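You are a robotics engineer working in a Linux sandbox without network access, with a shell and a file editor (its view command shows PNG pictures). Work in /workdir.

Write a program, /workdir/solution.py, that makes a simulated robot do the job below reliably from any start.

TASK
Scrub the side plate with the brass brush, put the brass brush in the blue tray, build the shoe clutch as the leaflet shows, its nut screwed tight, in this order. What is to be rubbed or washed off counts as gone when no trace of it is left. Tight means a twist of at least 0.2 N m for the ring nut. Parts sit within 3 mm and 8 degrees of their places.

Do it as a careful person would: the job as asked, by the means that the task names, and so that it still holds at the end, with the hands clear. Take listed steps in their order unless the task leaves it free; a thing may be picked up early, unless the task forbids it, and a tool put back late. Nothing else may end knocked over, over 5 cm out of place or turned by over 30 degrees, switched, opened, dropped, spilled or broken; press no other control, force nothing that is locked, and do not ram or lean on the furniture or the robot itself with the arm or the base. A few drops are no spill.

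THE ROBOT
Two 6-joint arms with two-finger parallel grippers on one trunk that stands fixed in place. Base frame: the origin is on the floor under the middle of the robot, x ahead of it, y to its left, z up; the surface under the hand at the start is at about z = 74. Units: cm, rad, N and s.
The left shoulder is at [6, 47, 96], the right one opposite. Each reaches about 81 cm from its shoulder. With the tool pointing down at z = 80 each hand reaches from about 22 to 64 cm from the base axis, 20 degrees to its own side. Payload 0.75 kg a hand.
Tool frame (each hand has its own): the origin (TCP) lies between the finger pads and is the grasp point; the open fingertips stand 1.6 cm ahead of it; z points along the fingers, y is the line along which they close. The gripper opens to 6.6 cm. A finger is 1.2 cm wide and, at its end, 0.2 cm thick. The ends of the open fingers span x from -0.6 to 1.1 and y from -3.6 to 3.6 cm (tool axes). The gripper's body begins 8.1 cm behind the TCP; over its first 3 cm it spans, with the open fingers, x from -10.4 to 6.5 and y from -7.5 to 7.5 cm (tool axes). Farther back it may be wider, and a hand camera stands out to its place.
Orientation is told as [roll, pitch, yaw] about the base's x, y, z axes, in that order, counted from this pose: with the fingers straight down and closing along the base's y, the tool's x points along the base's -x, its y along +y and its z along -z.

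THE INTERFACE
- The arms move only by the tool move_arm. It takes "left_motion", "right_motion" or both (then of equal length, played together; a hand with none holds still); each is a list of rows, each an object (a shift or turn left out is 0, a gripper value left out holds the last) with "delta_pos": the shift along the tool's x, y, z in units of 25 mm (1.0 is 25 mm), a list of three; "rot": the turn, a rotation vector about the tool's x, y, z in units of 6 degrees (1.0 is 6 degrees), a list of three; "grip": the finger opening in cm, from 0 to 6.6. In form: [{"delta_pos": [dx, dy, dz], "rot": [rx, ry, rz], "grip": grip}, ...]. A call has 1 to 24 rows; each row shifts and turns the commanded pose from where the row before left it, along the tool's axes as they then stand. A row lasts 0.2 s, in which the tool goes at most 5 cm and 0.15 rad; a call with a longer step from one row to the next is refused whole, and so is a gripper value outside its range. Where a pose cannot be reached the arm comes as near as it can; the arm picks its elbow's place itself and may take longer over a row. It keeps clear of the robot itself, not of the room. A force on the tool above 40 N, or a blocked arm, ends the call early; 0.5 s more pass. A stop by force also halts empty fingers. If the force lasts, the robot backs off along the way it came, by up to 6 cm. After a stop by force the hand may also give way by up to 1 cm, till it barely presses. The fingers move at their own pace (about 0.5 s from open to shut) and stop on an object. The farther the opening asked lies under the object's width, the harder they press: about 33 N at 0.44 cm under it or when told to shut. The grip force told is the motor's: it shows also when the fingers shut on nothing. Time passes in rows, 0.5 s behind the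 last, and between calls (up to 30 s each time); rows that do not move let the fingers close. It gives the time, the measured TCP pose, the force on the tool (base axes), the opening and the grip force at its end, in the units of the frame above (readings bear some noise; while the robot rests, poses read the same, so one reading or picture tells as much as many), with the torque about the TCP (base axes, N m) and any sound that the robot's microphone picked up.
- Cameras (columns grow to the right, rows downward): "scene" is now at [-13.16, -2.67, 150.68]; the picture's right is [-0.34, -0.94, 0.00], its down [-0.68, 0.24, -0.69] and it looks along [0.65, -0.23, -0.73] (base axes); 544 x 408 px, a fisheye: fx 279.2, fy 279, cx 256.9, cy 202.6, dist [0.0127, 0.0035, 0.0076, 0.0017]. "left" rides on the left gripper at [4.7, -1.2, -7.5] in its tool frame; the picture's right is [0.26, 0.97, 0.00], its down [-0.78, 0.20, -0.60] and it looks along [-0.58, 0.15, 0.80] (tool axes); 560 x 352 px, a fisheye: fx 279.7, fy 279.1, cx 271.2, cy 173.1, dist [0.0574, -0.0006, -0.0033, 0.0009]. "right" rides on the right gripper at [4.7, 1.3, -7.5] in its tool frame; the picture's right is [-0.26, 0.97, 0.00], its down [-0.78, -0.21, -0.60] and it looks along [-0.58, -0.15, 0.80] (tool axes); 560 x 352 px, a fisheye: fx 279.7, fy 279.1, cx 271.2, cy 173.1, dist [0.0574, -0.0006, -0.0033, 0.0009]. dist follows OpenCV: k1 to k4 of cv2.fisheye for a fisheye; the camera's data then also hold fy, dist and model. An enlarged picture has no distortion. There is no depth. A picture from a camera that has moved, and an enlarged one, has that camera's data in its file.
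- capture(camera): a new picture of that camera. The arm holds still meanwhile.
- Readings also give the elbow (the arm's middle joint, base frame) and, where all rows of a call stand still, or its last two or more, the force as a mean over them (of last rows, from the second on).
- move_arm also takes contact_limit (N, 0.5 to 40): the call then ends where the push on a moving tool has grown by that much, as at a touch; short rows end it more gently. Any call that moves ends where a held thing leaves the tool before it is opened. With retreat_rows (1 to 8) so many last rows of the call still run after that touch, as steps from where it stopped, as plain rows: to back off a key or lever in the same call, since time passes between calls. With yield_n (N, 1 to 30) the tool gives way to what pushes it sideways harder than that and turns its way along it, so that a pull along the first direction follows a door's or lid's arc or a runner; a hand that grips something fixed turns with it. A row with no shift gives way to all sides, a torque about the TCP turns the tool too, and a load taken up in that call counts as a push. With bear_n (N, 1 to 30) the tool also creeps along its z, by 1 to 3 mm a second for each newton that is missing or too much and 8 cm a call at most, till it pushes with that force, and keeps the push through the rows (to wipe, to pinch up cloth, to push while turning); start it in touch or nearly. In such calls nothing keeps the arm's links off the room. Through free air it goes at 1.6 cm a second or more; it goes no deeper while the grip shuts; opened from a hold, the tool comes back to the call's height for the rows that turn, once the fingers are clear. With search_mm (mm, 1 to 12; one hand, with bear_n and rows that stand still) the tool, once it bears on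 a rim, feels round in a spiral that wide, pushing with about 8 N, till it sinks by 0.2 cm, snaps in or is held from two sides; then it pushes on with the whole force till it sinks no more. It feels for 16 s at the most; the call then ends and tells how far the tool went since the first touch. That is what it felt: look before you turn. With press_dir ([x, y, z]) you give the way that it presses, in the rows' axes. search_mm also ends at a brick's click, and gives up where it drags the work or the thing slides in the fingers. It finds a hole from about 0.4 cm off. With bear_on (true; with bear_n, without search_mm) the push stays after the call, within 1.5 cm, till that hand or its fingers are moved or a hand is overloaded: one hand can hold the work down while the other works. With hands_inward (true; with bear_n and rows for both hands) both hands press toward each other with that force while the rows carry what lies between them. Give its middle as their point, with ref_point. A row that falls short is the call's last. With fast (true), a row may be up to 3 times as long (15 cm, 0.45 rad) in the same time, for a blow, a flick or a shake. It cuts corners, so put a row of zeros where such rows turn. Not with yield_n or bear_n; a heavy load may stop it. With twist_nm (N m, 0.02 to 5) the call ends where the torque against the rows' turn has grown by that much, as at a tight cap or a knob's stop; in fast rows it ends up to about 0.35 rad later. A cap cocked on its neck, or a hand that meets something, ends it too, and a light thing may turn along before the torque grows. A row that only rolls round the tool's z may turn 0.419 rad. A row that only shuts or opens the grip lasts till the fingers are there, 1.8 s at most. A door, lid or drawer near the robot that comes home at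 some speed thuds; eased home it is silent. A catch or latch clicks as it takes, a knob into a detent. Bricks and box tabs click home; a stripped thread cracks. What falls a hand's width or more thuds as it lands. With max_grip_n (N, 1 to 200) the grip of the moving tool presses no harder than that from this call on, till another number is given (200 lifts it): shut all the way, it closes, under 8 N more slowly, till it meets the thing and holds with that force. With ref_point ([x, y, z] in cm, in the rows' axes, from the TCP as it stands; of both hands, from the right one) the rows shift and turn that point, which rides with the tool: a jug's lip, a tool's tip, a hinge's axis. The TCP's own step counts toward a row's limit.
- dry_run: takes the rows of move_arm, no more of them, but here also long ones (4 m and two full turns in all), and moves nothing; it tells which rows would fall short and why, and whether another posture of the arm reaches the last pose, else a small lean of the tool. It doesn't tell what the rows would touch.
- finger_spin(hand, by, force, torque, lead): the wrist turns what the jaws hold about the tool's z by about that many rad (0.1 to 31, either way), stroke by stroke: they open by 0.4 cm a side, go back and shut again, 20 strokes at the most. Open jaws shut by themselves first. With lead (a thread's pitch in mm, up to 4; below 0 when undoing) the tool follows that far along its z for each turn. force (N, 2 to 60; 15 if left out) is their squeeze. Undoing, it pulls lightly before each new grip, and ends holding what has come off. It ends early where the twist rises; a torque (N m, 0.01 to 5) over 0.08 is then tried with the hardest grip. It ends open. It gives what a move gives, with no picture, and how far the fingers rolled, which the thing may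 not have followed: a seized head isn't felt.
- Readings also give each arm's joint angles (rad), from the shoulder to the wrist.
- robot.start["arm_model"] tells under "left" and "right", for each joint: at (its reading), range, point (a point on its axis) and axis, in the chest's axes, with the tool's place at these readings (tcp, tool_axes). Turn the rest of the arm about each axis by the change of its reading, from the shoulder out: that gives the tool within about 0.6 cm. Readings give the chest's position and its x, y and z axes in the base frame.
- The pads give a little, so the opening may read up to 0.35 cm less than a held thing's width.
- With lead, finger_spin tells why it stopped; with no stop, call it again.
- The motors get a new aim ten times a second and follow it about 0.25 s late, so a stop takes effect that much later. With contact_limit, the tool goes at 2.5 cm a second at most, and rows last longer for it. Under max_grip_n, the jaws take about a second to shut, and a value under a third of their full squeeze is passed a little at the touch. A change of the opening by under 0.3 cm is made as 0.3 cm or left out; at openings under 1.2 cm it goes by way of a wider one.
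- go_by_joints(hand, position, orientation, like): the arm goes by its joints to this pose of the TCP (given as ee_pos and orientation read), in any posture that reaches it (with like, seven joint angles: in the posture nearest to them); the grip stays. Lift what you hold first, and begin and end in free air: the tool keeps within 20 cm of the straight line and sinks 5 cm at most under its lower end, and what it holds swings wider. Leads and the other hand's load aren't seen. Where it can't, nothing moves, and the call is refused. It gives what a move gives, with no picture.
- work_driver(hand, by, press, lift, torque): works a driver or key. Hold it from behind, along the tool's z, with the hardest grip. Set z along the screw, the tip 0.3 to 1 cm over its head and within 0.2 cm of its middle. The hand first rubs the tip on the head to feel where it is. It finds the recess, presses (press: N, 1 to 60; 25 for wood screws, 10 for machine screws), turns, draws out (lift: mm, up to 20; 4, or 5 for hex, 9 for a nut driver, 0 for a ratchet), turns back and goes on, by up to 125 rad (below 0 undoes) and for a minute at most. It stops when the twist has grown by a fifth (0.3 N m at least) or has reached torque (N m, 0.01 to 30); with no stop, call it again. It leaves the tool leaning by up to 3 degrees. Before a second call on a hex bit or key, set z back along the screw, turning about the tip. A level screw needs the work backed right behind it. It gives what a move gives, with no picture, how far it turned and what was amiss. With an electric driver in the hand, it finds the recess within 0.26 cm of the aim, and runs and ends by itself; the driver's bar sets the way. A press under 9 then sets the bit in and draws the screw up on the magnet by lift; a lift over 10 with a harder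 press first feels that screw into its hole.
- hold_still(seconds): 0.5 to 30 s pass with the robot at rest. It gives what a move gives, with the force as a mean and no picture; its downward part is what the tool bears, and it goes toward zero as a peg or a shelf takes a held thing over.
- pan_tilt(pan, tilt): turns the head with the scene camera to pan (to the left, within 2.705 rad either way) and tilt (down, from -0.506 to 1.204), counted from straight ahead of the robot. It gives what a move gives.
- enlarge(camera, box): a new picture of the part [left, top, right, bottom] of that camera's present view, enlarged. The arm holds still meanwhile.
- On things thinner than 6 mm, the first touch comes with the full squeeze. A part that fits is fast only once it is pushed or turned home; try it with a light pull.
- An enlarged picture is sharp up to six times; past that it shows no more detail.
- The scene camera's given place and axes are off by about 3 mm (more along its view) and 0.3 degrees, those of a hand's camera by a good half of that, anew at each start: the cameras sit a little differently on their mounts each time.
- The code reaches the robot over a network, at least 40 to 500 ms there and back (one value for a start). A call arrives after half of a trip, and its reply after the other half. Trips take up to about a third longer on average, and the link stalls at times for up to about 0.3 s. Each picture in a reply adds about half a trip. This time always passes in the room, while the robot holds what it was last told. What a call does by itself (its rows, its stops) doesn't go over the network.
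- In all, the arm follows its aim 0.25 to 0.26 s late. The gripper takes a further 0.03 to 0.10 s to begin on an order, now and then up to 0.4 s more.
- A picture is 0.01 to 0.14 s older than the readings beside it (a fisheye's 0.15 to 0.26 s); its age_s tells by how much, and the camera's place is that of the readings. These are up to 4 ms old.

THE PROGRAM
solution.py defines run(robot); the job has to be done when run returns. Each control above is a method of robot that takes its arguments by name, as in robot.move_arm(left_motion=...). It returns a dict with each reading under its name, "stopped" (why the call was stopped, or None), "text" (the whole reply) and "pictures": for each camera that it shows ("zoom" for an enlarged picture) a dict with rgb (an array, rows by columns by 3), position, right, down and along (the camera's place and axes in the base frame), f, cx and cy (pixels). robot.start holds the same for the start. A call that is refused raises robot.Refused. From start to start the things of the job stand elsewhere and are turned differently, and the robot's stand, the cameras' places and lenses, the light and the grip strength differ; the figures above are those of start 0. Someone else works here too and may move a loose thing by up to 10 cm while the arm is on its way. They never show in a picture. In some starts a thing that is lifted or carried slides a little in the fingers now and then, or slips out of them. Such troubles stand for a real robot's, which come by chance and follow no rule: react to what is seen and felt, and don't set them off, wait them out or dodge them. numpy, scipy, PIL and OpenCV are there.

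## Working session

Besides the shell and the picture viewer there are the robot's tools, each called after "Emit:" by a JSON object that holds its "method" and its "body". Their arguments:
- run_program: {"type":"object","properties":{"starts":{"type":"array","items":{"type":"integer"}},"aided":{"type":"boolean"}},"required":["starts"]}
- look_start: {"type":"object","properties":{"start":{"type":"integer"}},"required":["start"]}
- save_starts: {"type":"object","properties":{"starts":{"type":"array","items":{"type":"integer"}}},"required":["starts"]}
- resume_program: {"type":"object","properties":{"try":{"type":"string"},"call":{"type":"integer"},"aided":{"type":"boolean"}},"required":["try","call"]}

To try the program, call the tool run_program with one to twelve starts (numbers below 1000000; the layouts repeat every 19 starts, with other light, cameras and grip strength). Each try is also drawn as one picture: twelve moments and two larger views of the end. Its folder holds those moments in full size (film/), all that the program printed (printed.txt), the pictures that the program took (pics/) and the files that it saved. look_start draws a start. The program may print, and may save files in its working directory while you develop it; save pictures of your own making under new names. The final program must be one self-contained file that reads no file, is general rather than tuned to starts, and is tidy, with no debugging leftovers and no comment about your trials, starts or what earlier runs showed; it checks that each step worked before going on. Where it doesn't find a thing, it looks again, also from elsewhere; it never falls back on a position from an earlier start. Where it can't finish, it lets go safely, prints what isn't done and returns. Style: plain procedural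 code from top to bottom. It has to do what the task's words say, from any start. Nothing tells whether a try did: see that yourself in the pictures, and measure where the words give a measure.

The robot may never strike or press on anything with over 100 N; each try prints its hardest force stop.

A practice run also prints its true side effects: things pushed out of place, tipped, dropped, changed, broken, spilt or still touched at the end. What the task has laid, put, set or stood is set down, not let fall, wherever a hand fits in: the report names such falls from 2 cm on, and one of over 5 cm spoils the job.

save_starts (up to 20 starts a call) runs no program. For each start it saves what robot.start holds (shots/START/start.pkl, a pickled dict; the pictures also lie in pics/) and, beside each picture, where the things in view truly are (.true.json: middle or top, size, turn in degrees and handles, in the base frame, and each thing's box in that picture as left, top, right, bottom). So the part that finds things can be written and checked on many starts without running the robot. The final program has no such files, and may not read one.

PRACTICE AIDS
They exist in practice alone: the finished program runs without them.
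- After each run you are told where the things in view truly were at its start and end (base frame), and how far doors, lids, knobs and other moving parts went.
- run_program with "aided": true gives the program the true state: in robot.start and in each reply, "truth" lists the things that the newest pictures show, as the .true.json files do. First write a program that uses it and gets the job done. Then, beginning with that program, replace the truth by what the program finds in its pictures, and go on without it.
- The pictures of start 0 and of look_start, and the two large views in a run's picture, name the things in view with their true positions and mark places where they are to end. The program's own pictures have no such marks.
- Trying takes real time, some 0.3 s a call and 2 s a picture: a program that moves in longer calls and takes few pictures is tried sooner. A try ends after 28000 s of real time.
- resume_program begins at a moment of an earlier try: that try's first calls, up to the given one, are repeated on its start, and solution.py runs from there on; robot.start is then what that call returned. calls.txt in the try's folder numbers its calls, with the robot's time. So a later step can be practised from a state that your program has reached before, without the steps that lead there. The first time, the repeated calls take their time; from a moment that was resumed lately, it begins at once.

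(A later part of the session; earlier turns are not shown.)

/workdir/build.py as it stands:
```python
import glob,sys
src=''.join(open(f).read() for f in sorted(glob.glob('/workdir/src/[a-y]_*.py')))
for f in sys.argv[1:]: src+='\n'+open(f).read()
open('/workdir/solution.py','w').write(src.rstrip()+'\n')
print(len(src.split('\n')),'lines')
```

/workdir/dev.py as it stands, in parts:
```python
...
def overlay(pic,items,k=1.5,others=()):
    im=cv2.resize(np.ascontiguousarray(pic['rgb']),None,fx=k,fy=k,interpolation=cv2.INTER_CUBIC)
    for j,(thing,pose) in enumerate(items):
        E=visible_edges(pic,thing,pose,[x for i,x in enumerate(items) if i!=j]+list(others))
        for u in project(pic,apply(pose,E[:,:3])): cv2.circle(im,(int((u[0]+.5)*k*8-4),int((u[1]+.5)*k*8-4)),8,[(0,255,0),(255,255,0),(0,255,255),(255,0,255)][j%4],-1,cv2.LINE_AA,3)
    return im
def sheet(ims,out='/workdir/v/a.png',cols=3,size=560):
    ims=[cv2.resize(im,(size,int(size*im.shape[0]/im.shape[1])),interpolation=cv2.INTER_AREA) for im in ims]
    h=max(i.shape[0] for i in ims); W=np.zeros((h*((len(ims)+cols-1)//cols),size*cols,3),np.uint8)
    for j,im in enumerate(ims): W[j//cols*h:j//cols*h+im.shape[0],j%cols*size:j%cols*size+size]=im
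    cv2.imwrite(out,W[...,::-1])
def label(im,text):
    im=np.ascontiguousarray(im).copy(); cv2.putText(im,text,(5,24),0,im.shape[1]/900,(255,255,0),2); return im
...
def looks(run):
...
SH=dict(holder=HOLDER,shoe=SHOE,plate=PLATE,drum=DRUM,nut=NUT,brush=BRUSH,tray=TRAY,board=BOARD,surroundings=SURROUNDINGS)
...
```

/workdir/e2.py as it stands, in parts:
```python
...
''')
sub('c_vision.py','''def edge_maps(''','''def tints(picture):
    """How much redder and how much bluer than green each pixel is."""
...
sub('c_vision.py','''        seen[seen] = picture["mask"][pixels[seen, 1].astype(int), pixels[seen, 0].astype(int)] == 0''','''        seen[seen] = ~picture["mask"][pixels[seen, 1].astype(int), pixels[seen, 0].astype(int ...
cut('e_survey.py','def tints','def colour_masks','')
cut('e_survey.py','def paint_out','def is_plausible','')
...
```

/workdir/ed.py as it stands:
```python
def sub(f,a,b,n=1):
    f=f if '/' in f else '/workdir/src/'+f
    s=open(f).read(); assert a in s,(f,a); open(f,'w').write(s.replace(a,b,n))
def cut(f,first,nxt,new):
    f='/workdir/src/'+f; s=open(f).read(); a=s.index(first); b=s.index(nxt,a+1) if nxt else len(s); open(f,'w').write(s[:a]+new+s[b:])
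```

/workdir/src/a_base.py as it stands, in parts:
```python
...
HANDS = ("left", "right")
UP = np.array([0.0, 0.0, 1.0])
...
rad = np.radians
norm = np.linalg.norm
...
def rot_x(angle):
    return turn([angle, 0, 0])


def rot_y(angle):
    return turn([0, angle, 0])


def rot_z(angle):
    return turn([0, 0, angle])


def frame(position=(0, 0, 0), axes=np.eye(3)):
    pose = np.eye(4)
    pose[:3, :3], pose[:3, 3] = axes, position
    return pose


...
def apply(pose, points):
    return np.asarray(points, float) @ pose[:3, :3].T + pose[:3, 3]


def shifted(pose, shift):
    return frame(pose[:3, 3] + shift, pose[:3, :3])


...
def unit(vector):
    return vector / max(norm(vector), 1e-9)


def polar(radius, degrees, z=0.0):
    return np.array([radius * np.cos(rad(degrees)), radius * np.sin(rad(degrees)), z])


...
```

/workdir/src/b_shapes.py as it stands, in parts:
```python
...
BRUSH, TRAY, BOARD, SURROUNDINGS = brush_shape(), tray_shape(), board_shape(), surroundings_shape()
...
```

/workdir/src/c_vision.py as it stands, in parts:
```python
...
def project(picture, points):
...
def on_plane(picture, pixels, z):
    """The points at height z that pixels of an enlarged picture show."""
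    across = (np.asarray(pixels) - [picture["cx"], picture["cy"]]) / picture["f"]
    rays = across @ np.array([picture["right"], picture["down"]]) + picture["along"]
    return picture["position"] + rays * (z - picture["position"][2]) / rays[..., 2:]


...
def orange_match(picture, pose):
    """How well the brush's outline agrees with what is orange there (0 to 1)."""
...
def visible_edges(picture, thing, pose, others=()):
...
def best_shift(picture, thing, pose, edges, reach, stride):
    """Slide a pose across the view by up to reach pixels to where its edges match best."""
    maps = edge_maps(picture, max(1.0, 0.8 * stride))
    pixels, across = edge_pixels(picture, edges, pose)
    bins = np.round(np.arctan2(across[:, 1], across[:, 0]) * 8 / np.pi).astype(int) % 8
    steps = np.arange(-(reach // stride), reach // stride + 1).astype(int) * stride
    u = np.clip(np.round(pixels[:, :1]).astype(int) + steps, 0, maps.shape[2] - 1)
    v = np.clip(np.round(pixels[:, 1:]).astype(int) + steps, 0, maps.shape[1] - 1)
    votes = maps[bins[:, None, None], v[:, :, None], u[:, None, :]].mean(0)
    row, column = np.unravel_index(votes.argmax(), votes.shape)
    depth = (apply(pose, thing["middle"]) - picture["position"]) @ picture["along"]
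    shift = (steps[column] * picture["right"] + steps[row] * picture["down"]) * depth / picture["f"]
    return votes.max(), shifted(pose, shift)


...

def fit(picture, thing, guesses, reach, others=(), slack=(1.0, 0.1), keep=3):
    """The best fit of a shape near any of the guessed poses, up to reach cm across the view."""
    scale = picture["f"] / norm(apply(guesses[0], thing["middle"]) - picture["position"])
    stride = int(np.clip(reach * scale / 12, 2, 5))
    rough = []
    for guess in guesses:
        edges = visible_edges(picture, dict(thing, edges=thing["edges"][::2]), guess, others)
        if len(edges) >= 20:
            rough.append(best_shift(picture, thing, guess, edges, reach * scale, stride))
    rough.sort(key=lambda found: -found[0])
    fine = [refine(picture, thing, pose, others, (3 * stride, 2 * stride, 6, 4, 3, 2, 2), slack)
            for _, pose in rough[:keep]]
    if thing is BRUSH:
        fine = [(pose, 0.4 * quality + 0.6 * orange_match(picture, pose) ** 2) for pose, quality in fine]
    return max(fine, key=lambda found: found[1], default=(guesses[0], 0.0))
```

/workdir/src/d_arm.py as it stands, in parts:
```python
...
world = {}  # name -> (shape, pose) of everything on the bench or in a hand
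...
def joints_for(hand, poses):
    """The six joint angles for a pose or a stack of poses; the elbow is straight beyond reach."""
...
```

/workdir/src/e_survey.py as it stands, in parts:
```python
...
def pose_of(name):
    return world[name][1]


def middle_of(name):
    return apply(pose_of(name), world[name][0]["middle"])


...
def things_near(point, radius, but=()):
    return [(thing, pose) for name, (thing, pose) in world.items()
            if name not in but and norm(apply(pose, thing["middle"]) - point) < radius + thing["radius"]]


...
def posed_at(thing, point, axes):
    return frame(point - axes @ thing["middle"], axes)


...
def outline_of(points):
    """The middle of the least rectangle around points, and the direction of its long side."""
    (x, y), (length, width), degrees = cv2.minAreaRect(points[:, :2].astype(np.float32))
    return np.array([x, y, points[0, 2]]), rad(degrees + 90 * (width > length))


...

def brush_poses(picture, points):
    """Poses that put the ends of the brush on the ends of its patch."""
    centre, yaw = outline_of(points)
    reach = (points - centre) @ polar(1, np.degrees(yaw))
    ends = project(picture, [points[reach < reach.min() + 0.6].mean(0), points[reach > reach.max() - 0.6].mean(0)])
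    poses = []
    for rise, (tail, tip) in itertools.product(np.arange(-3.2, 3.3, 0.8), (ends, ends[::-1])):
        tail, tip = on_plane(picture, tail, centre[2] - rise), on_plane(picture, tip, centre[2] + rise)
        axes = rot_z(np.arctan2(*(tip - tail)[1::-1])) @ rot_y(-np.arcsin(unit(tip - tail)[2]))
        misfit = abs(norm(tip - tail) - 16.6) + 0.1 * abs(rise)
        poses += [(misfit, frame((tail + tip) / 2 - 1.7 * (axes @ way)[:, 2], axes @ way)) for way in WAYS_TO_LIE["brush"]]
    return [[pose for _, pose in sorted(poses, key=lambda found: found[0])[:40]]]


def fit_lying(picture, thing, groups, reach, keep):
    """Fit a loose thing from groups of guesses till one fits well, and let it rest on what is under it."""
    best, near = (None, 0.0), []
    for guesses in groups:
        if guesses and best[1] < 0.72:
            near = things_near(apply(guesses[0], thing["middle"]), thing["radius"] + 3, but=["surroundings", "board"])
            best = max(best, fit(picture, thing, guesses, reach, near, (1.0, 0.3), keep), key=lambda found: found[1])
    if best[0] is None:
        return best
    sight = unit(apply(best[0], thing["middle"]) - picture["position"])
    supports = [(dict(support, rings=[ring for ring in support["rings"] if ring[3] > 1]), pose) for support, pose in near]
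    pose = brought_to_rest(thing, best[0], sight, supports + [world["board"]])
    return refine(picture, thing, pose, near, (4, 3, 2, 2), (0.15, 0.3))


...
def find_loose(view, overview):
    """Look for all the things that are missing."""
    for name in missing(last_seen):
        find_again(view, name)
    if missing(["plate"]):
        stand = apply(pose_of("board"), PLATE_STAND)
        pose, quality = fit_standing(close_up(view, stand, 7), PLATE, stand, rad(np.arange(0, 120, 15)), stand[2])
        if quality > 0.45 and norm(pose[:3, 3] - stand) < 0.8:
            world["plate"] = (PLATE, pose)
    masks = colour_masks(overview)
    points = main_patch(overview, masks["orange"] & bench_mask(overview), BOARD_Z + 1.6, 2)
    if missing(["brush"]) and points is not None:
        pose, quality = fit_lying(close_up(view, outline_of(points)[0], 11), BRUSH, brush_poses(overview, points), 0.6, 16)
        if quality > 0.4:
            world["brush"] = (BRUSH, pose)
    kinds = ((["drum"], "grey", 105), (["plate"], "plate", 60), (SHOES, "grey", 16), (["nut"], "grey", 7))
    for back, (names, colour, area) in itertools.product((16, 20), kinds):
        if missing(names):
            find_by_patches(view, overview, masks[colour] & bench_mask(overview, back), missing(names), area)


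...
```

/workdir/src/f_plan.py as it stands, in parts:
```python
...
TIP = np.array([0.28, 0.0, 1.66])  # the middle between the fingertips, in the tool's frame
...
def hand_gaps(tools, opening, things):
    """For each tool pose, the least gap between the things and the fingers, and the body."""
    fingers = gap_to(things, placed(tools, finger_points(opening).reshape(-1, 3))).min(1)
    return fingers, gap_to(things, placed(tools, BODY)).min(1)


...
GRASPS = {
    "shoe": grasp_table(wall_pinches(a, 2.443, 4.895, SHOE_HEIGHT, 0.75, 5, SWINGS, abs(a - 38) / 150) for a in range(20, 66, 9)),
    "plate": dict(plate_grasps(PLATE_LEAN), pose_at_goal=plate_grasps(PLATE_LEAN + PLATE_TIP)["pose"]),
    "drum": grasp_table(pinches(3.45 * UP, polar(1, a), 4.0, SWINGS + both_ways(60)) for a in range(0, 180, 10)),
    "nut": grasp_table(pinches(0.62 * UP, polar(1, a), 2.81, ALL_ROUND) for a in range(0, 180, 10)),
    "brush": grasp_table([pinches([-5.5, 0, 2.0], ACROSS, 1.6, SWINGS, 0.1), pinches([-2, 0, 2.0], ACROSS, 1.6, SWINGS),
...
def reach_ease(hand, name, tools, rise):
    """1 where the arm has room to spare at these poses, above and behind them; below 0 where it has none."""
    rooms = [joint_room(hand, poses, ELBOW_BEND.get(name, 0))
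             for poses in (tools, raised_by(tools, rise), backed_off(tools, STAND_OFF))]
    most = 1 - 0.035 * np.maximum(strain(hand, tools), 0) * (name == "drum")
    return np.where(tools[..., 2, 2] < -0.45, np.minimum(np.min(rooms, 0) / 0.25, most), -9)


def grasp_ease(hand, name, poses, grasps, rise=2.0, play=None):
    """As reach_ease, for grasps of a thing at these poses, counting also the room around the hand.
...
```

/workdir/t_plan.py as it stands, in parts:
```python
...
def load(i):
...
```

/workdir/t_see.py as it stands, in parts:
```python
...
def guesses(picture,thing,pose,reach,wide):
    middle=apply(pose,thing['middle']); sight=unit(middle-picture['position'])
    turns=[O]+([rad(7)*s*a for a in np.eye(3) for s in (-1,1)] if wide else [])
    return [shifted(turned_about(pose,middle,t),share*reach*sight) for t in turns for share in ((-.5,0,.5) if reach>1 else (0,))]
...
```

View /workdir/v/a.png

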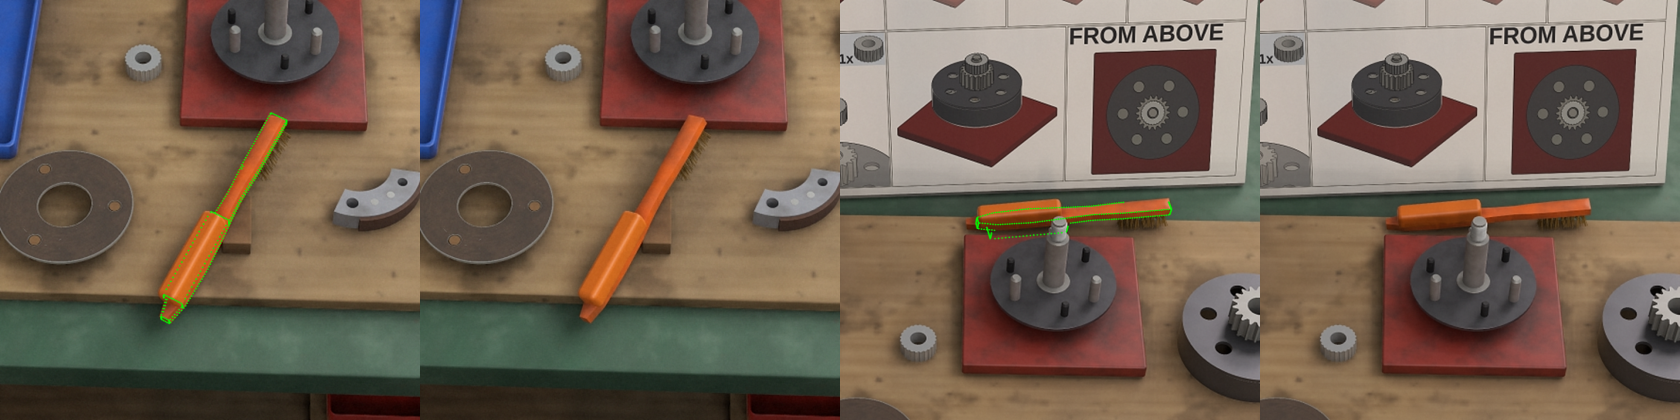

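```bash
cd /workdir && cat > t_b9.py <<'EOF'
import sys; a=sys.argv[1:]; sys.argv=['x']
from t_plan import *
om=dev.orange_match; rf=dev.refine; last=[0]
def refine(p,th,*x,**k):
    r=rf(p,th,*x,**k); last[0]=r[1]
    if th is BRUSH: T=r[0]; log.append((round(0.4*r[1]+.6*om(p,T)**2,2),round(r[1],2),round(om(p,T),2),apply(T,BRUSH['middle']).round(1).tolist(),Rotation.from_matrix(T[:3,:3]).as_euler('xyz',degrees=True).round(0).tolist()))
    return r
dev.refine=refine
for i in a:
    log=[]; load(int(i)); print(i,len(log),'final',log[-1])
    for l in sorted(log[:-1],reverse=True)[:6]: print('  ',l)
EOF
python3 t_b9.py 9 1 | sed 's/np.float64//g'
```

```text
9 17 final ((0.52), 0.63, (0.67), [64.1, -10.1, 76.0], [-177.0, 4.0, -77.0])
   ((0.51), 0.62, (0.67), [63.8, -10.1, 76.4], [-177.0, 5.0, -77.0])
   ((0.5), 0.63, (0.65), [63.8, -10.0, 76.4], [-177.0, 8.0, -73.0])
   ((0.5), 0.45, (0.73), [63.7, -9.3, 76.4], [-93.0, 2.0, -83.0])
   ((0.48), 0.43, (0.72), [63.7, -9.4, 76.5], [-87.0, -18.0, -104.0])
   ((0.47), 0.39, (0.73), [63.8, -9.6, 76.5], [-88.0, 5.0, -80.0])
   ((0.44), 0.41, (0.68), [63.6, -9.6, 76.5], [-94.0, 12.0, -72.0])
1 17 final ((0.58), 0.48, (0.8), [37.3, 1.4, 77.3], [6.0, -11.0, -27.0])
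   ((0.58), 0.47, (0.81), [37.3, 1.4, 77.2], [6.0, -11.0, -27.0])
   ((0.58), 0.47, (0.81), [37.3, 1.4, 77.2], [6.0, -12.0, -27.0])
   ((0.55), 0.47, (0.78), [37.3, 1.3, 77.5], [6.0, -18.0, -29.0])
   ((0.55), 0.47, (0.78), [37.2, 1.3, 77.8], [7.0, -22.0, -30.0])
   ((0.49), 0.48, (0.71), [37.6, 1.4, 76.4], [-164.0, -11.0, -27.0])
   ((0.49), 0.47, (0.71), [37.6, 1.4, 76.4], [-164.0, -11.0, -27.0])
```

```bash
cd /workdir && python3 - <<'EOF'
from ed import *
cut('c_vision.py','def fit(',None,'''def fit(picture, thing, guesses, reach, others=(), slack=(1.0, 0.1), keep=3):
    """The best fit of a shape near any of the guessed poses, up to reach cm across the view, and its quality."""
    def judged(pose, quality):
        return pose, 0.4 * quality + 0.6 * orange_match(picture, pose) ** 2 if thing is BRUSH else quality

    scale = picture["f"] / norm(apply(guesses[0], thing["middle"]) - picture["position"])
    stride = int(np.clip(reach * scale / 12, 2, 5))
    rough = []
    for guess in guesses:
        edges = visible_edges(picture, dict(thing, edges=thing["edges"][::2]), guess, others)
        if len(edges) >= 20:
            rough.append(judged(*best_shift(picture, thing, guess, edges, reach * scale, stride)))
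    rough.sort(key=lambda found: -found[1])
    fine = [judged(*refine(picture, thing, pose, others, (3 * stride, 2 * stride, 6, 4, 3, 2, 2), slack))
            for pose, _ in rough[:keep]]
    return max(fine, key=lambda found: found[1], default=(guesses[0], 0.0))


''')
sub('c_vision.py','''    return votes.max(), shifted(pose, shift)''','''    return shifted(pose, shift), votes.max()''')
cut('e_survey.py','def brush_poses','def fit_lying','''def brush_poses(picture, points):
    """Poses that put the ends of the brush on the ends of its patch."""
    centre, yaw = outline_of(points)
    reach = (points - centre) @ polar(1, np.degrees(yaw))
    ends = project(picture, [points[reach < reach.min() + 0.6].mean(0), points[reach > reach.max() - 0.6].mean(0)])
    lines = []
    for rise, (tail, tip) in itertools.product(np.arange(-3.2, 3.3, 0.8), (ends, ends[::-1])):
        tail, tip = on_plane(picture, tail, centre[2] - rise), on_plane(picture, tip, centre[2] + rise)
        axes = rot_z(np.arctan2(*(tip - tail)[1::-1])) @ rot_y(-np.arcsin(unit(tip - tail)[2]))
        lines.append((abs(norm(tip - tail) - 16.6) + 0.1 * abs(rise), frame((tail + tip) / 2, axes)))
    return [[pose @ frame(axes=rot_x(rad(roll))) @ frame(-1.7 * UP) for roll in np.arange(0, 360, 22.5)
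             for _, pose in sorted(lines, key=lambda found: found[0])[:10]]]


''')
sub('e_survey.py','brush_poses(overview, points), 0.6, 16)','brush_poses(overview, points), 0.6, 24)')
EOF
sed -i "s/>520/>700/g; s/<=520/<=700/" t_resurvey.py; python3 t_b9.py 9 1 | sed 's/np.float64//g'
```

```text
9 25 final ((0.78), 0.76, (0.89), [64.9, -9.8, 75.6], [4.0, -10.0, -91.0])
   ((0.81), 0.81, (0.9), [63.9, -9.6, 76.6], [4.0, -9.0, -91.0])
   ((0.81), 0.8, (0.9), [63.8, -9.4, 76.7], [4.0, -2.0, -83.0])
   ((0.8), 0.8, (0.9), [63.7, -9.4, 76.7], [4.0, -2.0, -83.0])
   ((0.72), 0.73, (0.84), [63.8, -10.1, 76.8], [4.0, 5.0, -77.0])
   ((0.7), 0.74, (0.83), [63.8, -10.2, 76.8], [4.0, 6.0, -75.0])
   ((0.7), 0.58, (0.89), [63.9, -9.7, 76.6], [-93.0, 0.0, -81.0])
1 25 final ((0.84), 0.84, (0.92), [37.3, 1.5, 77.3], [-17.0, -11.0, -26.0])
   ((0.84), 0.84, (0.92), [37.6, 1.5, 76.9], [-17.0, -12.0, -27.0])
   ((0.84), 0.84, (0.92), [37.6, 1.5, 76.8], [-17.0, -12.0, -27.0])
   ((0.84), 0.83, (0.92), [37.6, 1.5, 76.9], [-17.0, -12.0, -27.0])
   ((0.81), 0.8, (0.9), [37.6, 1.5, 77.0], [-17.0, -17.0, -28.0])
   ((0.8), 0.8, (0.89), [37.6, 1.4, 77.0], [-17.0, -17.0, -28.0])
   ((0.8), 0.77, (0.9), [37.6, 1.6, 76.6], [-17.0, -10.0, -26.0])
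```

```bash
cd /workdir && python3 build.py log_tail.py && (python3 fake.py 9 > /tmp/a1.txt 2>&1 & python3 t_resurvey.py 010_start{1,2,3,4,6,7,8,11,13,14,16,17} 011_start19 011_start20 > /tmp/a2.txt 2>&1; wait); tail -8 /tmp/a1.txt; grep -E "FAILED|OK |plan_move .*merit|hand_over .*merit|best_stroke|turn_nut|drag" /tmp/fake9/log.txt | cut -c1-160; cut -c1-200 /tmp/a2.txt
```

```text
2210 lines
Trouble: no hand can take the brush where it is to go
Trouble: no hand can take the brush where it is to go
Trouble: no hand can take the brush where it is to go
Trouble: no hand can take the brush where it is to go
Trouble: no hand can take the brush where it is to go
Trouble: no hand can take the brush where it is to go
Not done: scrubbing the side plate, putting the brush in the tray, fitting the parts, screwing the nut tight.
sim 7 calls 5 pics 82 cpu 10 real min 3
[5 7]    -> plan_move left merit -4.48 p15>p5 to [36.2   6.92 77.3 ] yaw 0 goal True cpu0.2
[5 7]    -> plan_hand_over merit -9.00  cpu0.2
[5 7] FAILED STEP scrub_plate Failed('no hand can take the brush where it is to go')
[5 7]    -> plan_move left merit -4.48 p15>p5 to [36.2   6.92 77.3 ] yaw 0 goal True cpu0.2
[5 7]    -> plan_hand_over merit -9.00  cpu0.2
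[5 7] FAILED STEP scrub_plate Failed('no hand can take the brush where it is to go')
[5 7]    -> plan_move left merit -4.48 p15>p5 to [36.2   6.92 77.3 ] yaw 0 goal True cpu0.2
[5 7]    -> plan_hand_over merit -9.00  cpu0.2
[5 7] FAILED STEP scrub_plate Failed('no hand can take the brush where it is to go')
[5 7]    -> plan_move left merit -4.48 p15>p5 to [36.2   6.92 77.3 ] yaw 0 goal True cpu0.2
[5 7]    -> plan_hand_over merit -9.00  cpu0.2
[5 7] FAILED STEP scrub_plate Failed('no hand can take the brush where it is to go')
[5 7]    -> plan_move left merit -4.48 p15>p5 to [36.2   6.92 77.3 ] yaw 0 goal True cpu0.2
[5 7]    -> plan_hand_over merit -9.00  cpu0.2
[5 7] FAILED STEP scrub_plate Failed('no hand can take the brush where it is to go')
[5 7]    -> plan_move left merit -4.48 p15>p5 to [36.2   6.92 77.3 ] yaw 0 goal True cpu0.2
[5 7]    -> plan_hand_over merit -9.00  cpu0.2
[5 7] FAILED STEP scrub_plate Failed('no hand can take the brush where it is to go')
[5 7]    -> plan_move left merit -4.48 p15>p5 to [36.2   6.92 77.3 ] yaw 0 goal True cpu0.2
[5 7]    -> plan_hand_over merit -9.00  cpu0.2
[5 7] FAILED STEP scrub_plate Failed('no hand can take the brush where it is to go')
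[5 7]    -> plan_move left merit -4.48 p15>p5 to [36.2   6.92 77.3 ] yaw 0 goal True cpu0.2
[5 7]    -> plan_hand_over merit -9.00  cpu0.2
[5 7] FAILED STEP scrub_plate Failed('no hand can take the brush where it is to go')
[5 7]    -> plan_move left merit -4.48 p15>p5 to [36.2   6.92 77.3 ] yaw 0 goal True cpu0.2
[5 7]    -> plan_hand_over merit -9.00  cpu0.2
[5 7] FAILED STEP scrub_plate Failed('no hand can take the brush where it is to go')
[5 7]    -> plan_move left merit -4.48 p15>p5 to [36.2   6.92 77.3 ] yaw 0 goal True cpu0.2
[5 7]    -> plan_hand_over merit -9.00  cpu0.2
[5 7] FAILED STEP scrub_plate Failed('no hand can take the brush where it is to go')
[5 7]    -> plan_move left merit -4.48 p15>p5 to [36.2   6.92 77.3 ] yaw 0 goal True cpu0.2
[5 7]    -> plan_hand_over merit -9.00  cpu0.2
[5 7] FAILED STEP scrub_plate Failed('no hand can take the brush where it is to go')
[5 7]    -> plan_move left merit -4.48 p15>p5 to [36.2   6.92 77.3 ] yaw 0 goal True cpu0.2
[5 7]    -> plan_hand_over merit -9.00  cpu0.2
[5 7] FAILED STEP scrub_plate Failed('no hand can take the brush where it is to go')
[5 7]    -> plan_move left merit -4.48 p15>p5 to [36.2   6.92 77.3 ] yaw 0 goal True cpu0.2
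[5 7]    -> plan_hand_over merit -9.00  cpu0.2
[5 7] FAILED STEP scrub_plate Failed('no hand can take the brush where it is to go')
[5 7]    -> plan_move left merit -4.48 p15>p5 to [36.2   6.92 77.3 ] yaw 0 goal True cpu0.2
[5 7]    -> plan_hand_over merit -9.00  cpu0.2
[5 7] FAILED STEP scrub_plate Failed('no hand can take the brush where it is to go')
[5 7]    -> plan_move left merit -4.48 p15>p5 to [36.2   6.92 77.3 ] yaw 0 goal True cpu0.2
[5 7]    -> plan_hand_over merit -9.00  cpu0.2
[5 7] FAILED STEP scrub_plate Failed('no hand can take the brush where it is to go')
[5 7]    -> plan_move left merit -4.48 p15>p5 to [36.2   6.92 77.3 ] yaw 0 goal True cpu0.2
[5 7]    -> plan_hand_over merit -9.00  cpu0.2
[5 7] FAILED STEP scrub_plate Failed('no hand can take the brush where it is to go')
start1 467 ['shoe 3'] missing [] ['brush d[0.2 0.2 0.1] t6']
start2 388 [] missing [] ['brush d[ 0.5  0.1 -0.7] t-1']
start2 456 [] missing [] ['brush d[ 0.5  0.4 -0.7] t-1']
start3 378 ['shoe 3'] missing [] ['plate d[0.1 0.6 0.1] t-158']
start3 395 ['shoe 3'] missing [] ['plate d[0.1 0.5 0. ] t-159']
start3 460 ['shoe 3'] missing [] ['plate d[0.2 0.6 0. ] t-153']
start3 514 ['shoe 3'] missing [] ['plate d[ 0.1  0.6 -0.1] t-179']
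start3 552 ['shoe 3'] missing [] ['plate d[ 0.1  0.5 -0.1] t-179']
start4 453 ['plate'] missing ['drum'] []
start6 441 ['shoe 3'] missing [] ['plate d[ 0.   0.  -0.1] t-152']
start6 461 ['shoe 3'] missing [] ['plate d[ 0.1  0.1 -0. ] t-154']
start6 519 ['shoe 3'] missing [] ['plate d[ 0.   0.1 -0. ] t-177']
start6 537 ['shoe 3'] missing [] ['plate d[0.1 0.1 0. ] t-150']
start6 555 ['shoe 3'] missing [] ['plate d[-0.1  0.1 -0. ] t-156']
start6 588 ['shoe 3'] missing [] ['plate d[-0.   0.1  0.1] t-160']
start6 607 ['shoe 3'] missing [] ['plate d[-0.1  0.  -0. ] t-156']
start6 641 ['shoe 3'] missing [] ['plate d[0.  0.1 0. ] t-180']
start7 193 [] missing [] ['brush d[0.5 0.3 0.1] t8']
start11 137 [] missing [] ['brush d[-0.8 -0.1  0.7] t3']
start11 455 ['plate'] missing ['drum'] []
start13 356 ['shoe 1'] missing ['plate'] []
start14 372 ['shoe 2'] missing ['plate'] []
start17 276 ['shoe 3'] missing [] ['brush d[0.4 0.4 0.2] t11']
start17 412 ['shoe 3'] missing [] ['plate d[0.3 0.1 0.1] t-155', 'nut d[ 17.8 -30.7  -0.7] t79']
start17 428 ['shoe 3'] missing [] ['nut d[ 17.1 -28.8  -0.2] t126', 'plate d[0.3 0.2 0.1] t-155']
start17 456 ['shoe 3'] missing [] ['nut d[ 17.2 -28.9  -0.4] t127', 'plate d[0.3 0.1 0.1] t-153']
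start17 493 ['shoe 3'] missing [] ['plate d[-0.2  0.3  0.6] t-180', 'nut d[ 16.1 -28.5  -0.4] t126', 'brush d[0.5 0.4 0.2] t11']
start19 119 ['plate'] missing ['drum'] ['shoe 3 d[ 0.2 -0.5  0.1] t13']
start20 256 [] missing ['drum'] ['brush d[-1.   0.   1.4] t140', 'shoe 3 d[-0.2 -0.4  0.2] t13']
start20 258 [] missing ['drum'] ['shoe 3 d[-0.2 -0.5  0.1] t13']
start20 260 [] missing ['drum'] ['brush d[-0.9  0.   1.4] t140', 'shoe 3 d[-0.2 -0.5  0.1] t13']
```

```bash
cd /workdir && cat > t_l9.py <<'EOF'
import sys; sys.argv=['x']
from t_plan import *
load(9)
for label_,B in (('survey',pose_of('brush')),('true',posed_at(BRUSH,np.array([63.9,-9.2,76.6]),rot_z(rad(-88))@rot_y(rad(-5.5))))):
    world['brush']=(BRUSH,B); g=GRASPS['brush']
    print(label_,middle_of('brush'),pose_of('board')[:3,3])
    for h in HANDS:
        T=B@g['pose']; r=reach_ease(h,'brush',T,2.0); e=grasp_ease(h,'brush',B,g); f,b=hand_gaps(T,3.1,things_near(O,np.inf,but=['brush']))
        for k in np.argsort(-r)[:5]: print(h,f"x{apply(g['pose'][k],TIP)[0]:.1f} p{np.degrees(np.arccos(-T[k,2,2])):.0f} reach {r[k]:.2f} ease {e[k]:.2f} fing {f[k]:.1f} body {b[k]:.1f}",joints_for(h,T[k]))
EOF
python3 t_l9.py; python3 - <<'EOF'
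from dev import *
ims=[]
for run,n in (('010_start4',453),('010_start11',455),('010_start17',412)):
    L=looks(run); ims.append(L[n]['pic']['rgb'][120:420,120:420]); print(run,[(t['name'],t['centre'],t['tilt']) for t in L[n]['truth'] if ('drum' in t['name'] or 'nut' in t['name']) and 'centre' in t])
sheet(ims,cols=3,size=500)
EOF
```

```text
survey [64.89 -9.81 75.65] [48.58 -7.85 75.2 ]
left x6.2 p5 reach -1.43 ease -1.43 fing -0.6 body -3.5 [-0.84  1.55  0.    0.08  1.57 -2.4 ]
left x6.2 p5 reach -1.43 ease -1.43 fing -0.6 body -3.5 [-0.84  1.55  0.    0.08  1.57  0.74]
left x6.3 p10 reach -1.45 ease -1.45 fing -0.7 body -3.6 [-0.81  1.55  0.   -0.07  1.42  0.78]
left x6.3 p10 reach -1.46 ease -1.46 fing -0.7 body -3.6 [-0.8   1.56  0.   -0.07  1.42 -2.35]
left x-2.1 p5 reach -1.48 ease -1.48 fing -0.7 body -3.7 [-0.77  1.56  0.    0.08  1.56 -2.33]
right x5.9 p45 reach -0.97 ease -0.97 fing -0.8 body -3.8 [ 0.28  1.51  0.28  0.8   1.17 -1.57]
right x5.9 p45 reach -0.98 ease -0.98 fing -0.8 body -3.8 [0.27 1.51 0.29 0.8  1.16 1.56]
right x5.9 p38 reach -1.11 ease -1.11 fing -0.8 body -3.7 [0.3  1.52 0.2  0.64 1.2  1.69]
right x5.9 p38 reach -1.23 ease -1.23 fing -0.7 body -3.7 [ 0.31  1.53  0.17  0.64  1.22 -1.43]
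right x6.2 p5 reach -1.37 ease -1.37 fing -0.6 body -3.5 [ 0.49  1.55  0.    0.    1.51 -1.08]
true [63.9 -9.2 76.6] [48.58 -7.85 75.2 ]
left x-2.0 p5 reach -1.34 ease -1.34 fing -0.2 body -3.3 [-0.74  1.54  0.   -0.07  1.53  0.8 ]
left x-2.0 p5 reach -1.34 ease -1.34 fing -0.1 body -3.3 [-0.73  1.54  0.   -0.07  1.53 -2.34]
left x-2.1 p6 reach -1.35 ease -1.35 fing -0.2 body -3.4 [-0.77  1.55  0.    0.08  1.68 -2.37]
left x-2.1 p6 reach -1.36 ease -1.36 fing -0.2 body -3.4 [-0.78  1.55  0.    0.08  1.68  0.77]
left x6.3 p5 reach -1.36 ease -1.36 fing -0.5 body -3.6 [-0.81  1.55  0.   -0.06  1.52  0.73]
right x6.2 p6 reach -1.30 ease -1.30 fing -0.5 body -3.7 [ 0.47  1.54  0.    0.1   1.55 -1.14]
right x6.3 p5 reach -1.30 ease -1.30 fing -0.5 body -3.6 [ 0.52  1.54  0.   -0.09  1.65  2.05]
right x6.2 p6 reach -1.31 ease -1.31 fing -0.5 body -3.7 [0.46 1.54 0.   0.1  1.55 2.  ]
right x6.3 p5 reach -1.31 ease -1.31 fing -0.4 body -3.6 [ 0.53  1.54  0.   -0.08  1.65 -1.08]
right x-2.1 p6 reach -1.31 ease -1.31 fing -0.2 body -3.4 [ 0.58  1.54  0.    0.1   1.54 -1.03]
010_start4 [('clutch drum', [53.6, 0.6, 85.9], 50), ('ring nut', [32.5, -0.7, 75.8], 0)]
010_start11 [('clutch drum', [32.4, -13.2, 77.6], 180), ('ring nut', [54.4, 8.3, 75.8], 0)]
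010_start17 [('clutch drum', [62.8, -21.4, 77.6], 0), ('ring nut', [52.2, 8.7, 75.8], 0)]
```

View /workdir/v/a.png

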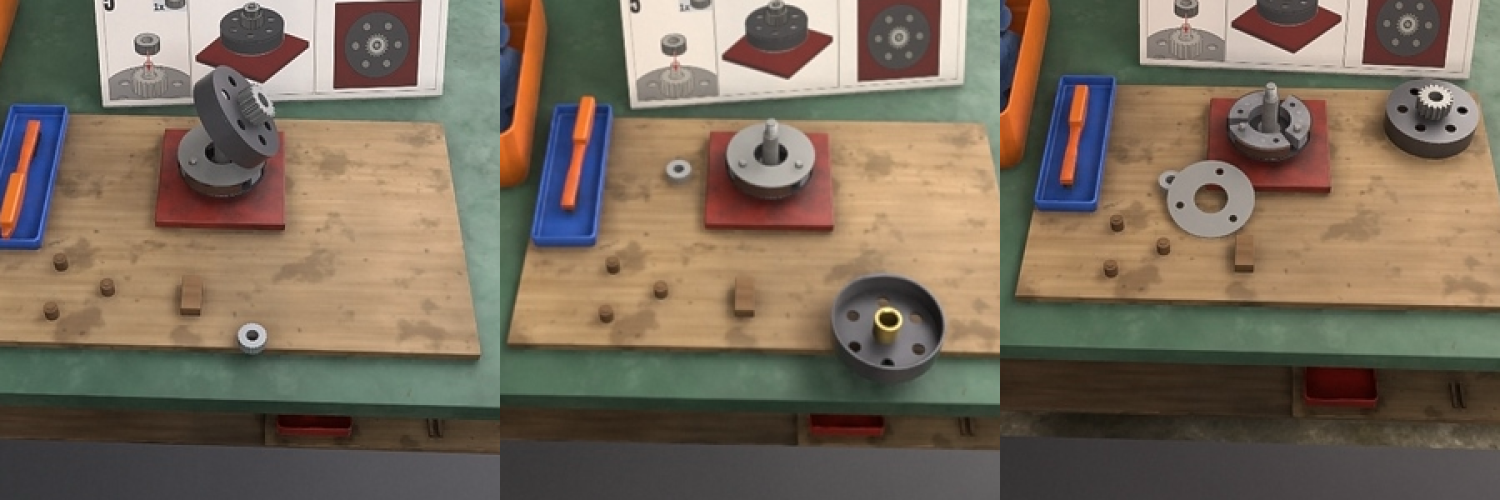

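```bash
cd /workdir && for s in 4 11; do awk '/===== stow_brush/{n++; buf=""} {buf=buf"\n"$0} /OK stow_brush/{print buf; exit}' runs/010_start$s/log.txt | tail -17 | cut -c1-175; done; python3 - <<'EOF'
from dev import *
ims=[]
for run in ('010_start4','010_start11'):
    L=looks(run); ns=[n for n,r in L.items() if r['camera']!='scene' and any(f[0]=='tray' for f in r['fits'])]
    for n in (ns[-1],):
        r=L[n]; its=[]
        for nm in ('tray','brush'):
            f=max([f for f in r['fits'] if f[0]==nm],key=lambda f:f[2]); its.append((SH[nm],f[1]))
        ims.append(label(overlay(r['pic'],its),f'{run} {n}'))
        m=min(k for k in L if k>n and L[k]['camera']=='scene'); ims.append(L[m]['pic']['rgb'][130:290,70:230])
        for k in (n,m): print(k,[(t['name'],t['centre'],t['yaw'],t['tilt']) for t in L[k]['truth'] if ('brass' in t['name'] or 'tray' in t['name']) and 'centre' in t])
sheet(ims,cols=4,size=420)
EOF
```

```text
[126 225] ===== stow_brush
[127 229]   move l 13 to [59.46 25.52 82.74] by [22.74 -5.69 -2.19] err [-0.12  0.49 -0.75] dq 8* 11* 2 -6* 3 13* F [1. 0. 3.] w1.23 e1.24 tz0.10 
[128 229]     fit brush q0.67 d [-0.01 -0.01 -0.02] r [ 0.3  0.4 -0.3] 1
[128 229]     fit tray q0.65 d [-0.76  0.42 -0.55] r [-2.2 -2.7 -0.3] 3
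[128 229]     hand l off [ 1.79 -0.83  0.38] twist [ 4.9 -2.4  0.5] band [ 5. 27. 11.  9. 14.  8.]
[128 229] put_down left
[129 230]   move l 2 to [59.45 25.52 81.25] by [-0.95  0.13 -0.97] err [ 0.01 -0.02 -0.14] dq 2 4* -4 -16 2 17 F [14. -6. -6.] w1.23 e1.37 tz0.12 
[130 230]     fit brush q0.69 d [-0.05 -0.01 -0.05] r [ 0.3  0.5 -0.3] 1
[131 232]   move l 1 to [59.42 25.51 79.94] by [-0.04  0.02 -1.17] err [ 0.06 -0.16  0.2 ] dq -1 -3* -2 -8 -0 8 F [ 1. -1.  4.] w1.23 e1.38 tz0.12 
[132 233]   move l 4 to [59.42 25.51 78.24] by [-0.06  0.16 -1.9 ] err [0.08 0.02 0.35] dq -1* -7 2 14 1 -14 F [-4.  2.  9.] w1.25 e1.39 tz0.20 
[132 233] let_go left
[134 237]   move l 3 to [57.78 25.46 82.14] by [-1.8  -0.13  3.5 ] err [-0.09 -0.   -0.01] dq -3* -0* -0 9* 7* -10* F [11. -6. -8.] w2.65 e1.46 tz-0.13 
[134 237] OK stow_brush
[155 247]     fit brush q0.63 d [-0.55  0.01  0.55] r [ 0.   7.4 -1.8] 9
[155 247]    -> take w 1.22 of 1.3 in hand d [ 0.04 -0.09 -0.26] r [-0.1  0.6  0.5] cpu1.7
[156 251]   move l 17 to [46.96 20.4  82.56] by [14.33 -5.98  2.27] err [ 0.26  0.27 -0.3 ] dq 6* 12* -11* 3* 8* -7* F [ 2. -1.  4.] w1.22 e1.36 tz0.07 
[157 251]     fit brush q0.56 d [-0.    0.01  0.03] r [-0.1 -0.1 -0. ] 1
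[157 251]     fit brush q0.56 d [-0.    0.01  0.03] r [-0.1 -0.1 -0. ] 9
[157 251]     fit tray q0.35 d [-0.98 -0.96 -1.31] r [-1.3 -0.5 -1.6] 3
[157 251]     fit tray q0.45 d [ 0.04  0.89 -0.57] r [-6.2  0.6 11.3] 21
[157 251]     hand l off [-1.31  0.65  0.49] twist [-3.7  1.6 10.2] band [ 5. 27. 11.  7.  8.  7.]
[157 251] put_down left
[158 253]   move l 3 to [46.96 20.41 81.1 ] by [-0.1  -0.51 -1.61] err [-0.46 -0.02 -0.16] dq -4* -4 12* -5 -1* 10 F [-8.  6.  3.] w1.22 e1.35 tz0.03 
[159 253]     fit brush q0.58 d [ 0.01  0.   -0.02] r [-0.1  0.1 -0. ] 1
[159 253]     fit brush q0.61 d [-0.48  0.14  0.56] r [ 0.1  7.7 -2.5] 9
[160 255]   move l 1 to [46.97 20.41 79.76] by [ 0.47  0.02 -1.17] err [ 0.1  -0.19  0.02] dq -3* 1 -1 7 -8* -11 F [-9.  6.  4.] w1.22 e1.34 tz0.09 
[161 256]   move l 4 to [46.97 20.41 78.06] by [-0.1   0.19 -1.72] err [ 0.19 -0.35  1.08] dq -3 -21 -1* -2 3 4* F [-9.  5. 17.] w1.22 e1.35 tz0.05 
[161 256] let_go left
[163 259]   move l 3 to [46.33 20.36 82.08] by [-0.58  0.04  3.95] err [-0.02 -0.03  0.01] dq 2* -1* 2 -8* -3* 7 F [12. -8. -6.] w2.62 e1.36 tz-0.06 
[163 259] OK stow_brush
128 [('brass brush', [52.2, 25.3, 80.9], 0.0, 3), ('blue tray', [53.1, 25.2, 76.1], -90.0, 0)]
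136 [('brass brush', [51.3, 25.1, 77.2], -1.0, 0), ('blue tray', [53.1, 25.2, 76.1], -90.0, 0)]
157 [('brass brush', [55.2, 19.1, 80.5], 166.0, 4), ('blue tray', [53.1, 20.2, 76.1], -90.0, 0)]
165 [('brass brush', [55.5, 19.7, 77.2], 177.0, 0), ('blue tray', [53.1, 20.2, 76.1], -90.0, 0)]
```

View /workdir/v/a.png

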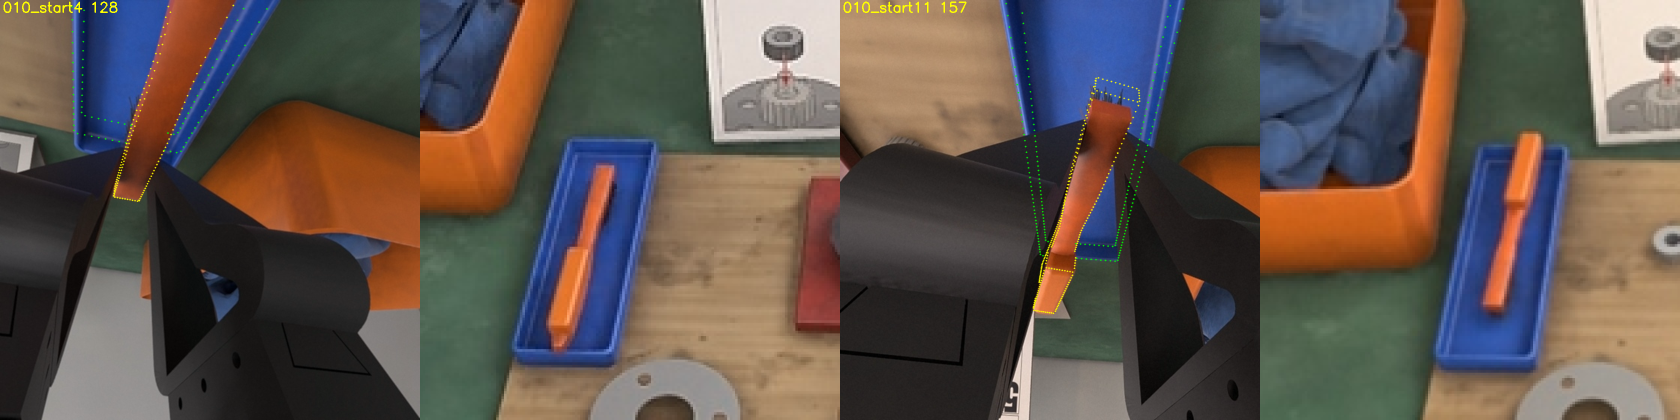

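```bash
cd /workdir && for d in runs/010_*; do echo -n "$(basename $d | cut -c5-): "; awk '/OK stow_brush/{exit} /hand l off/' $d/log.txt | sed -E 's/.*twist (\[[^]]*\]).*/\1/' | awk '{a[NR]=$0} END{for(i=1;i<=NR;i+=4) printf "%s",a[i]; print " last" a[NR]}' | tr -s ' ' | cut -c1-210; done
```

```text
start1: [0. 0. 0.][0.3 1.7 0.9][ 1. 1.2 -13.2][ 1.9 -0.1 -12.4][ 2. 0.1 -14. ][-6.9 7.6 -4.7] last[-6.9 7.6 -4.7]
start11: [-3.3 -0.6 7.6][-15.4 -4.7 12.1][-2.8 3.3 18.1][-3.6 2.6 21.5][-3.8 3. 21.3][-4. 2.4 21.4] last[-3.7 1.6 10.2]
start13: [0. 0. 0.][0. 0. 0.][ 2.4 -0.5 2.4][ 4.9 -1.4 0.7][ 2.7 -0.5 0.5] last[5.9 1.2 1.8]
start14: [0. 0. 0.][0. 0. 0.][0. 0. 0.][0. 0. 0.][-4.4 -0.2 3.2][-2.9 -1.5 1.9][-3. -0.5 1. ] last[-10. -0.9 1.2]
start16: [0. 0. 0.][0. 0. 0.][0. 0. 0.][ 0.6 -3.6 -2.1][ 0.8 -2.7 -3.6][ 1. -2.7 -2.7] last[-6.2 -2.4 -3. ]
start17: [0. 0. 0.][0. 0. 0.][-2.3 2.8 -3.9][-1.6 0.2 -4.5][-1.6 0.2 -3.2][-1.5 -0.1 -3.4] last[ 1.9 0.9 -2.8]
start2: [2.3 1.6 0.7][16.3 -3.3 4.5][ 30. -14.3 6.1][ 45.3 -22.1 -5.2] last[ 45.3 -22.1 -5.2]
start3: [0. 0. 0.][ 1.8 -1.7 -1.1][ 2.9 -2. -3.3][ 2.1 -1.8 -3.4][ 2.1 -1.5 -2.9] last[-2.6 -1.2 -2.5]
start4: [0. 0. 0.][0. 0. 0.][ 1.5 -2.9 2. ][ 3.8 -3.9 0.8][ 1. -2.2 -0. ] last[ 4.9 -2.4 0.5]
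start6: [0. 0. 0.][0. 0. 0.][ 0.2 -0.1 -2.9][ 0.7 -0.8 -3.2][ 0.3 -0.7 -1. ][-0.2 -0.4 -1.8][ 0.5 -0.7 -0.6][ 0.4 -0.9 -0.5] last[ 5.2 0. -0.5]
start7: [0. 0. 0.][0. 0. 0.][0. 0. 0.][0. 0. 0.][ 2.2 0.7 -1.5][ 4.5 -0.6 -1.8][ 1.6 0.2 -4.3][ 2.2 1.3 -3.8][ 3.6 0.7 -2.4] last[ 6. 1.8 -4.1]
start8: [0. 0. 0.][-3.2 2.1 4.4][-0.5 0.2 3.5][-2. 1.2 3.6][-2. 1.1 3.6][1.3 1. 3.5] last[1.3 1. 3.5]
```

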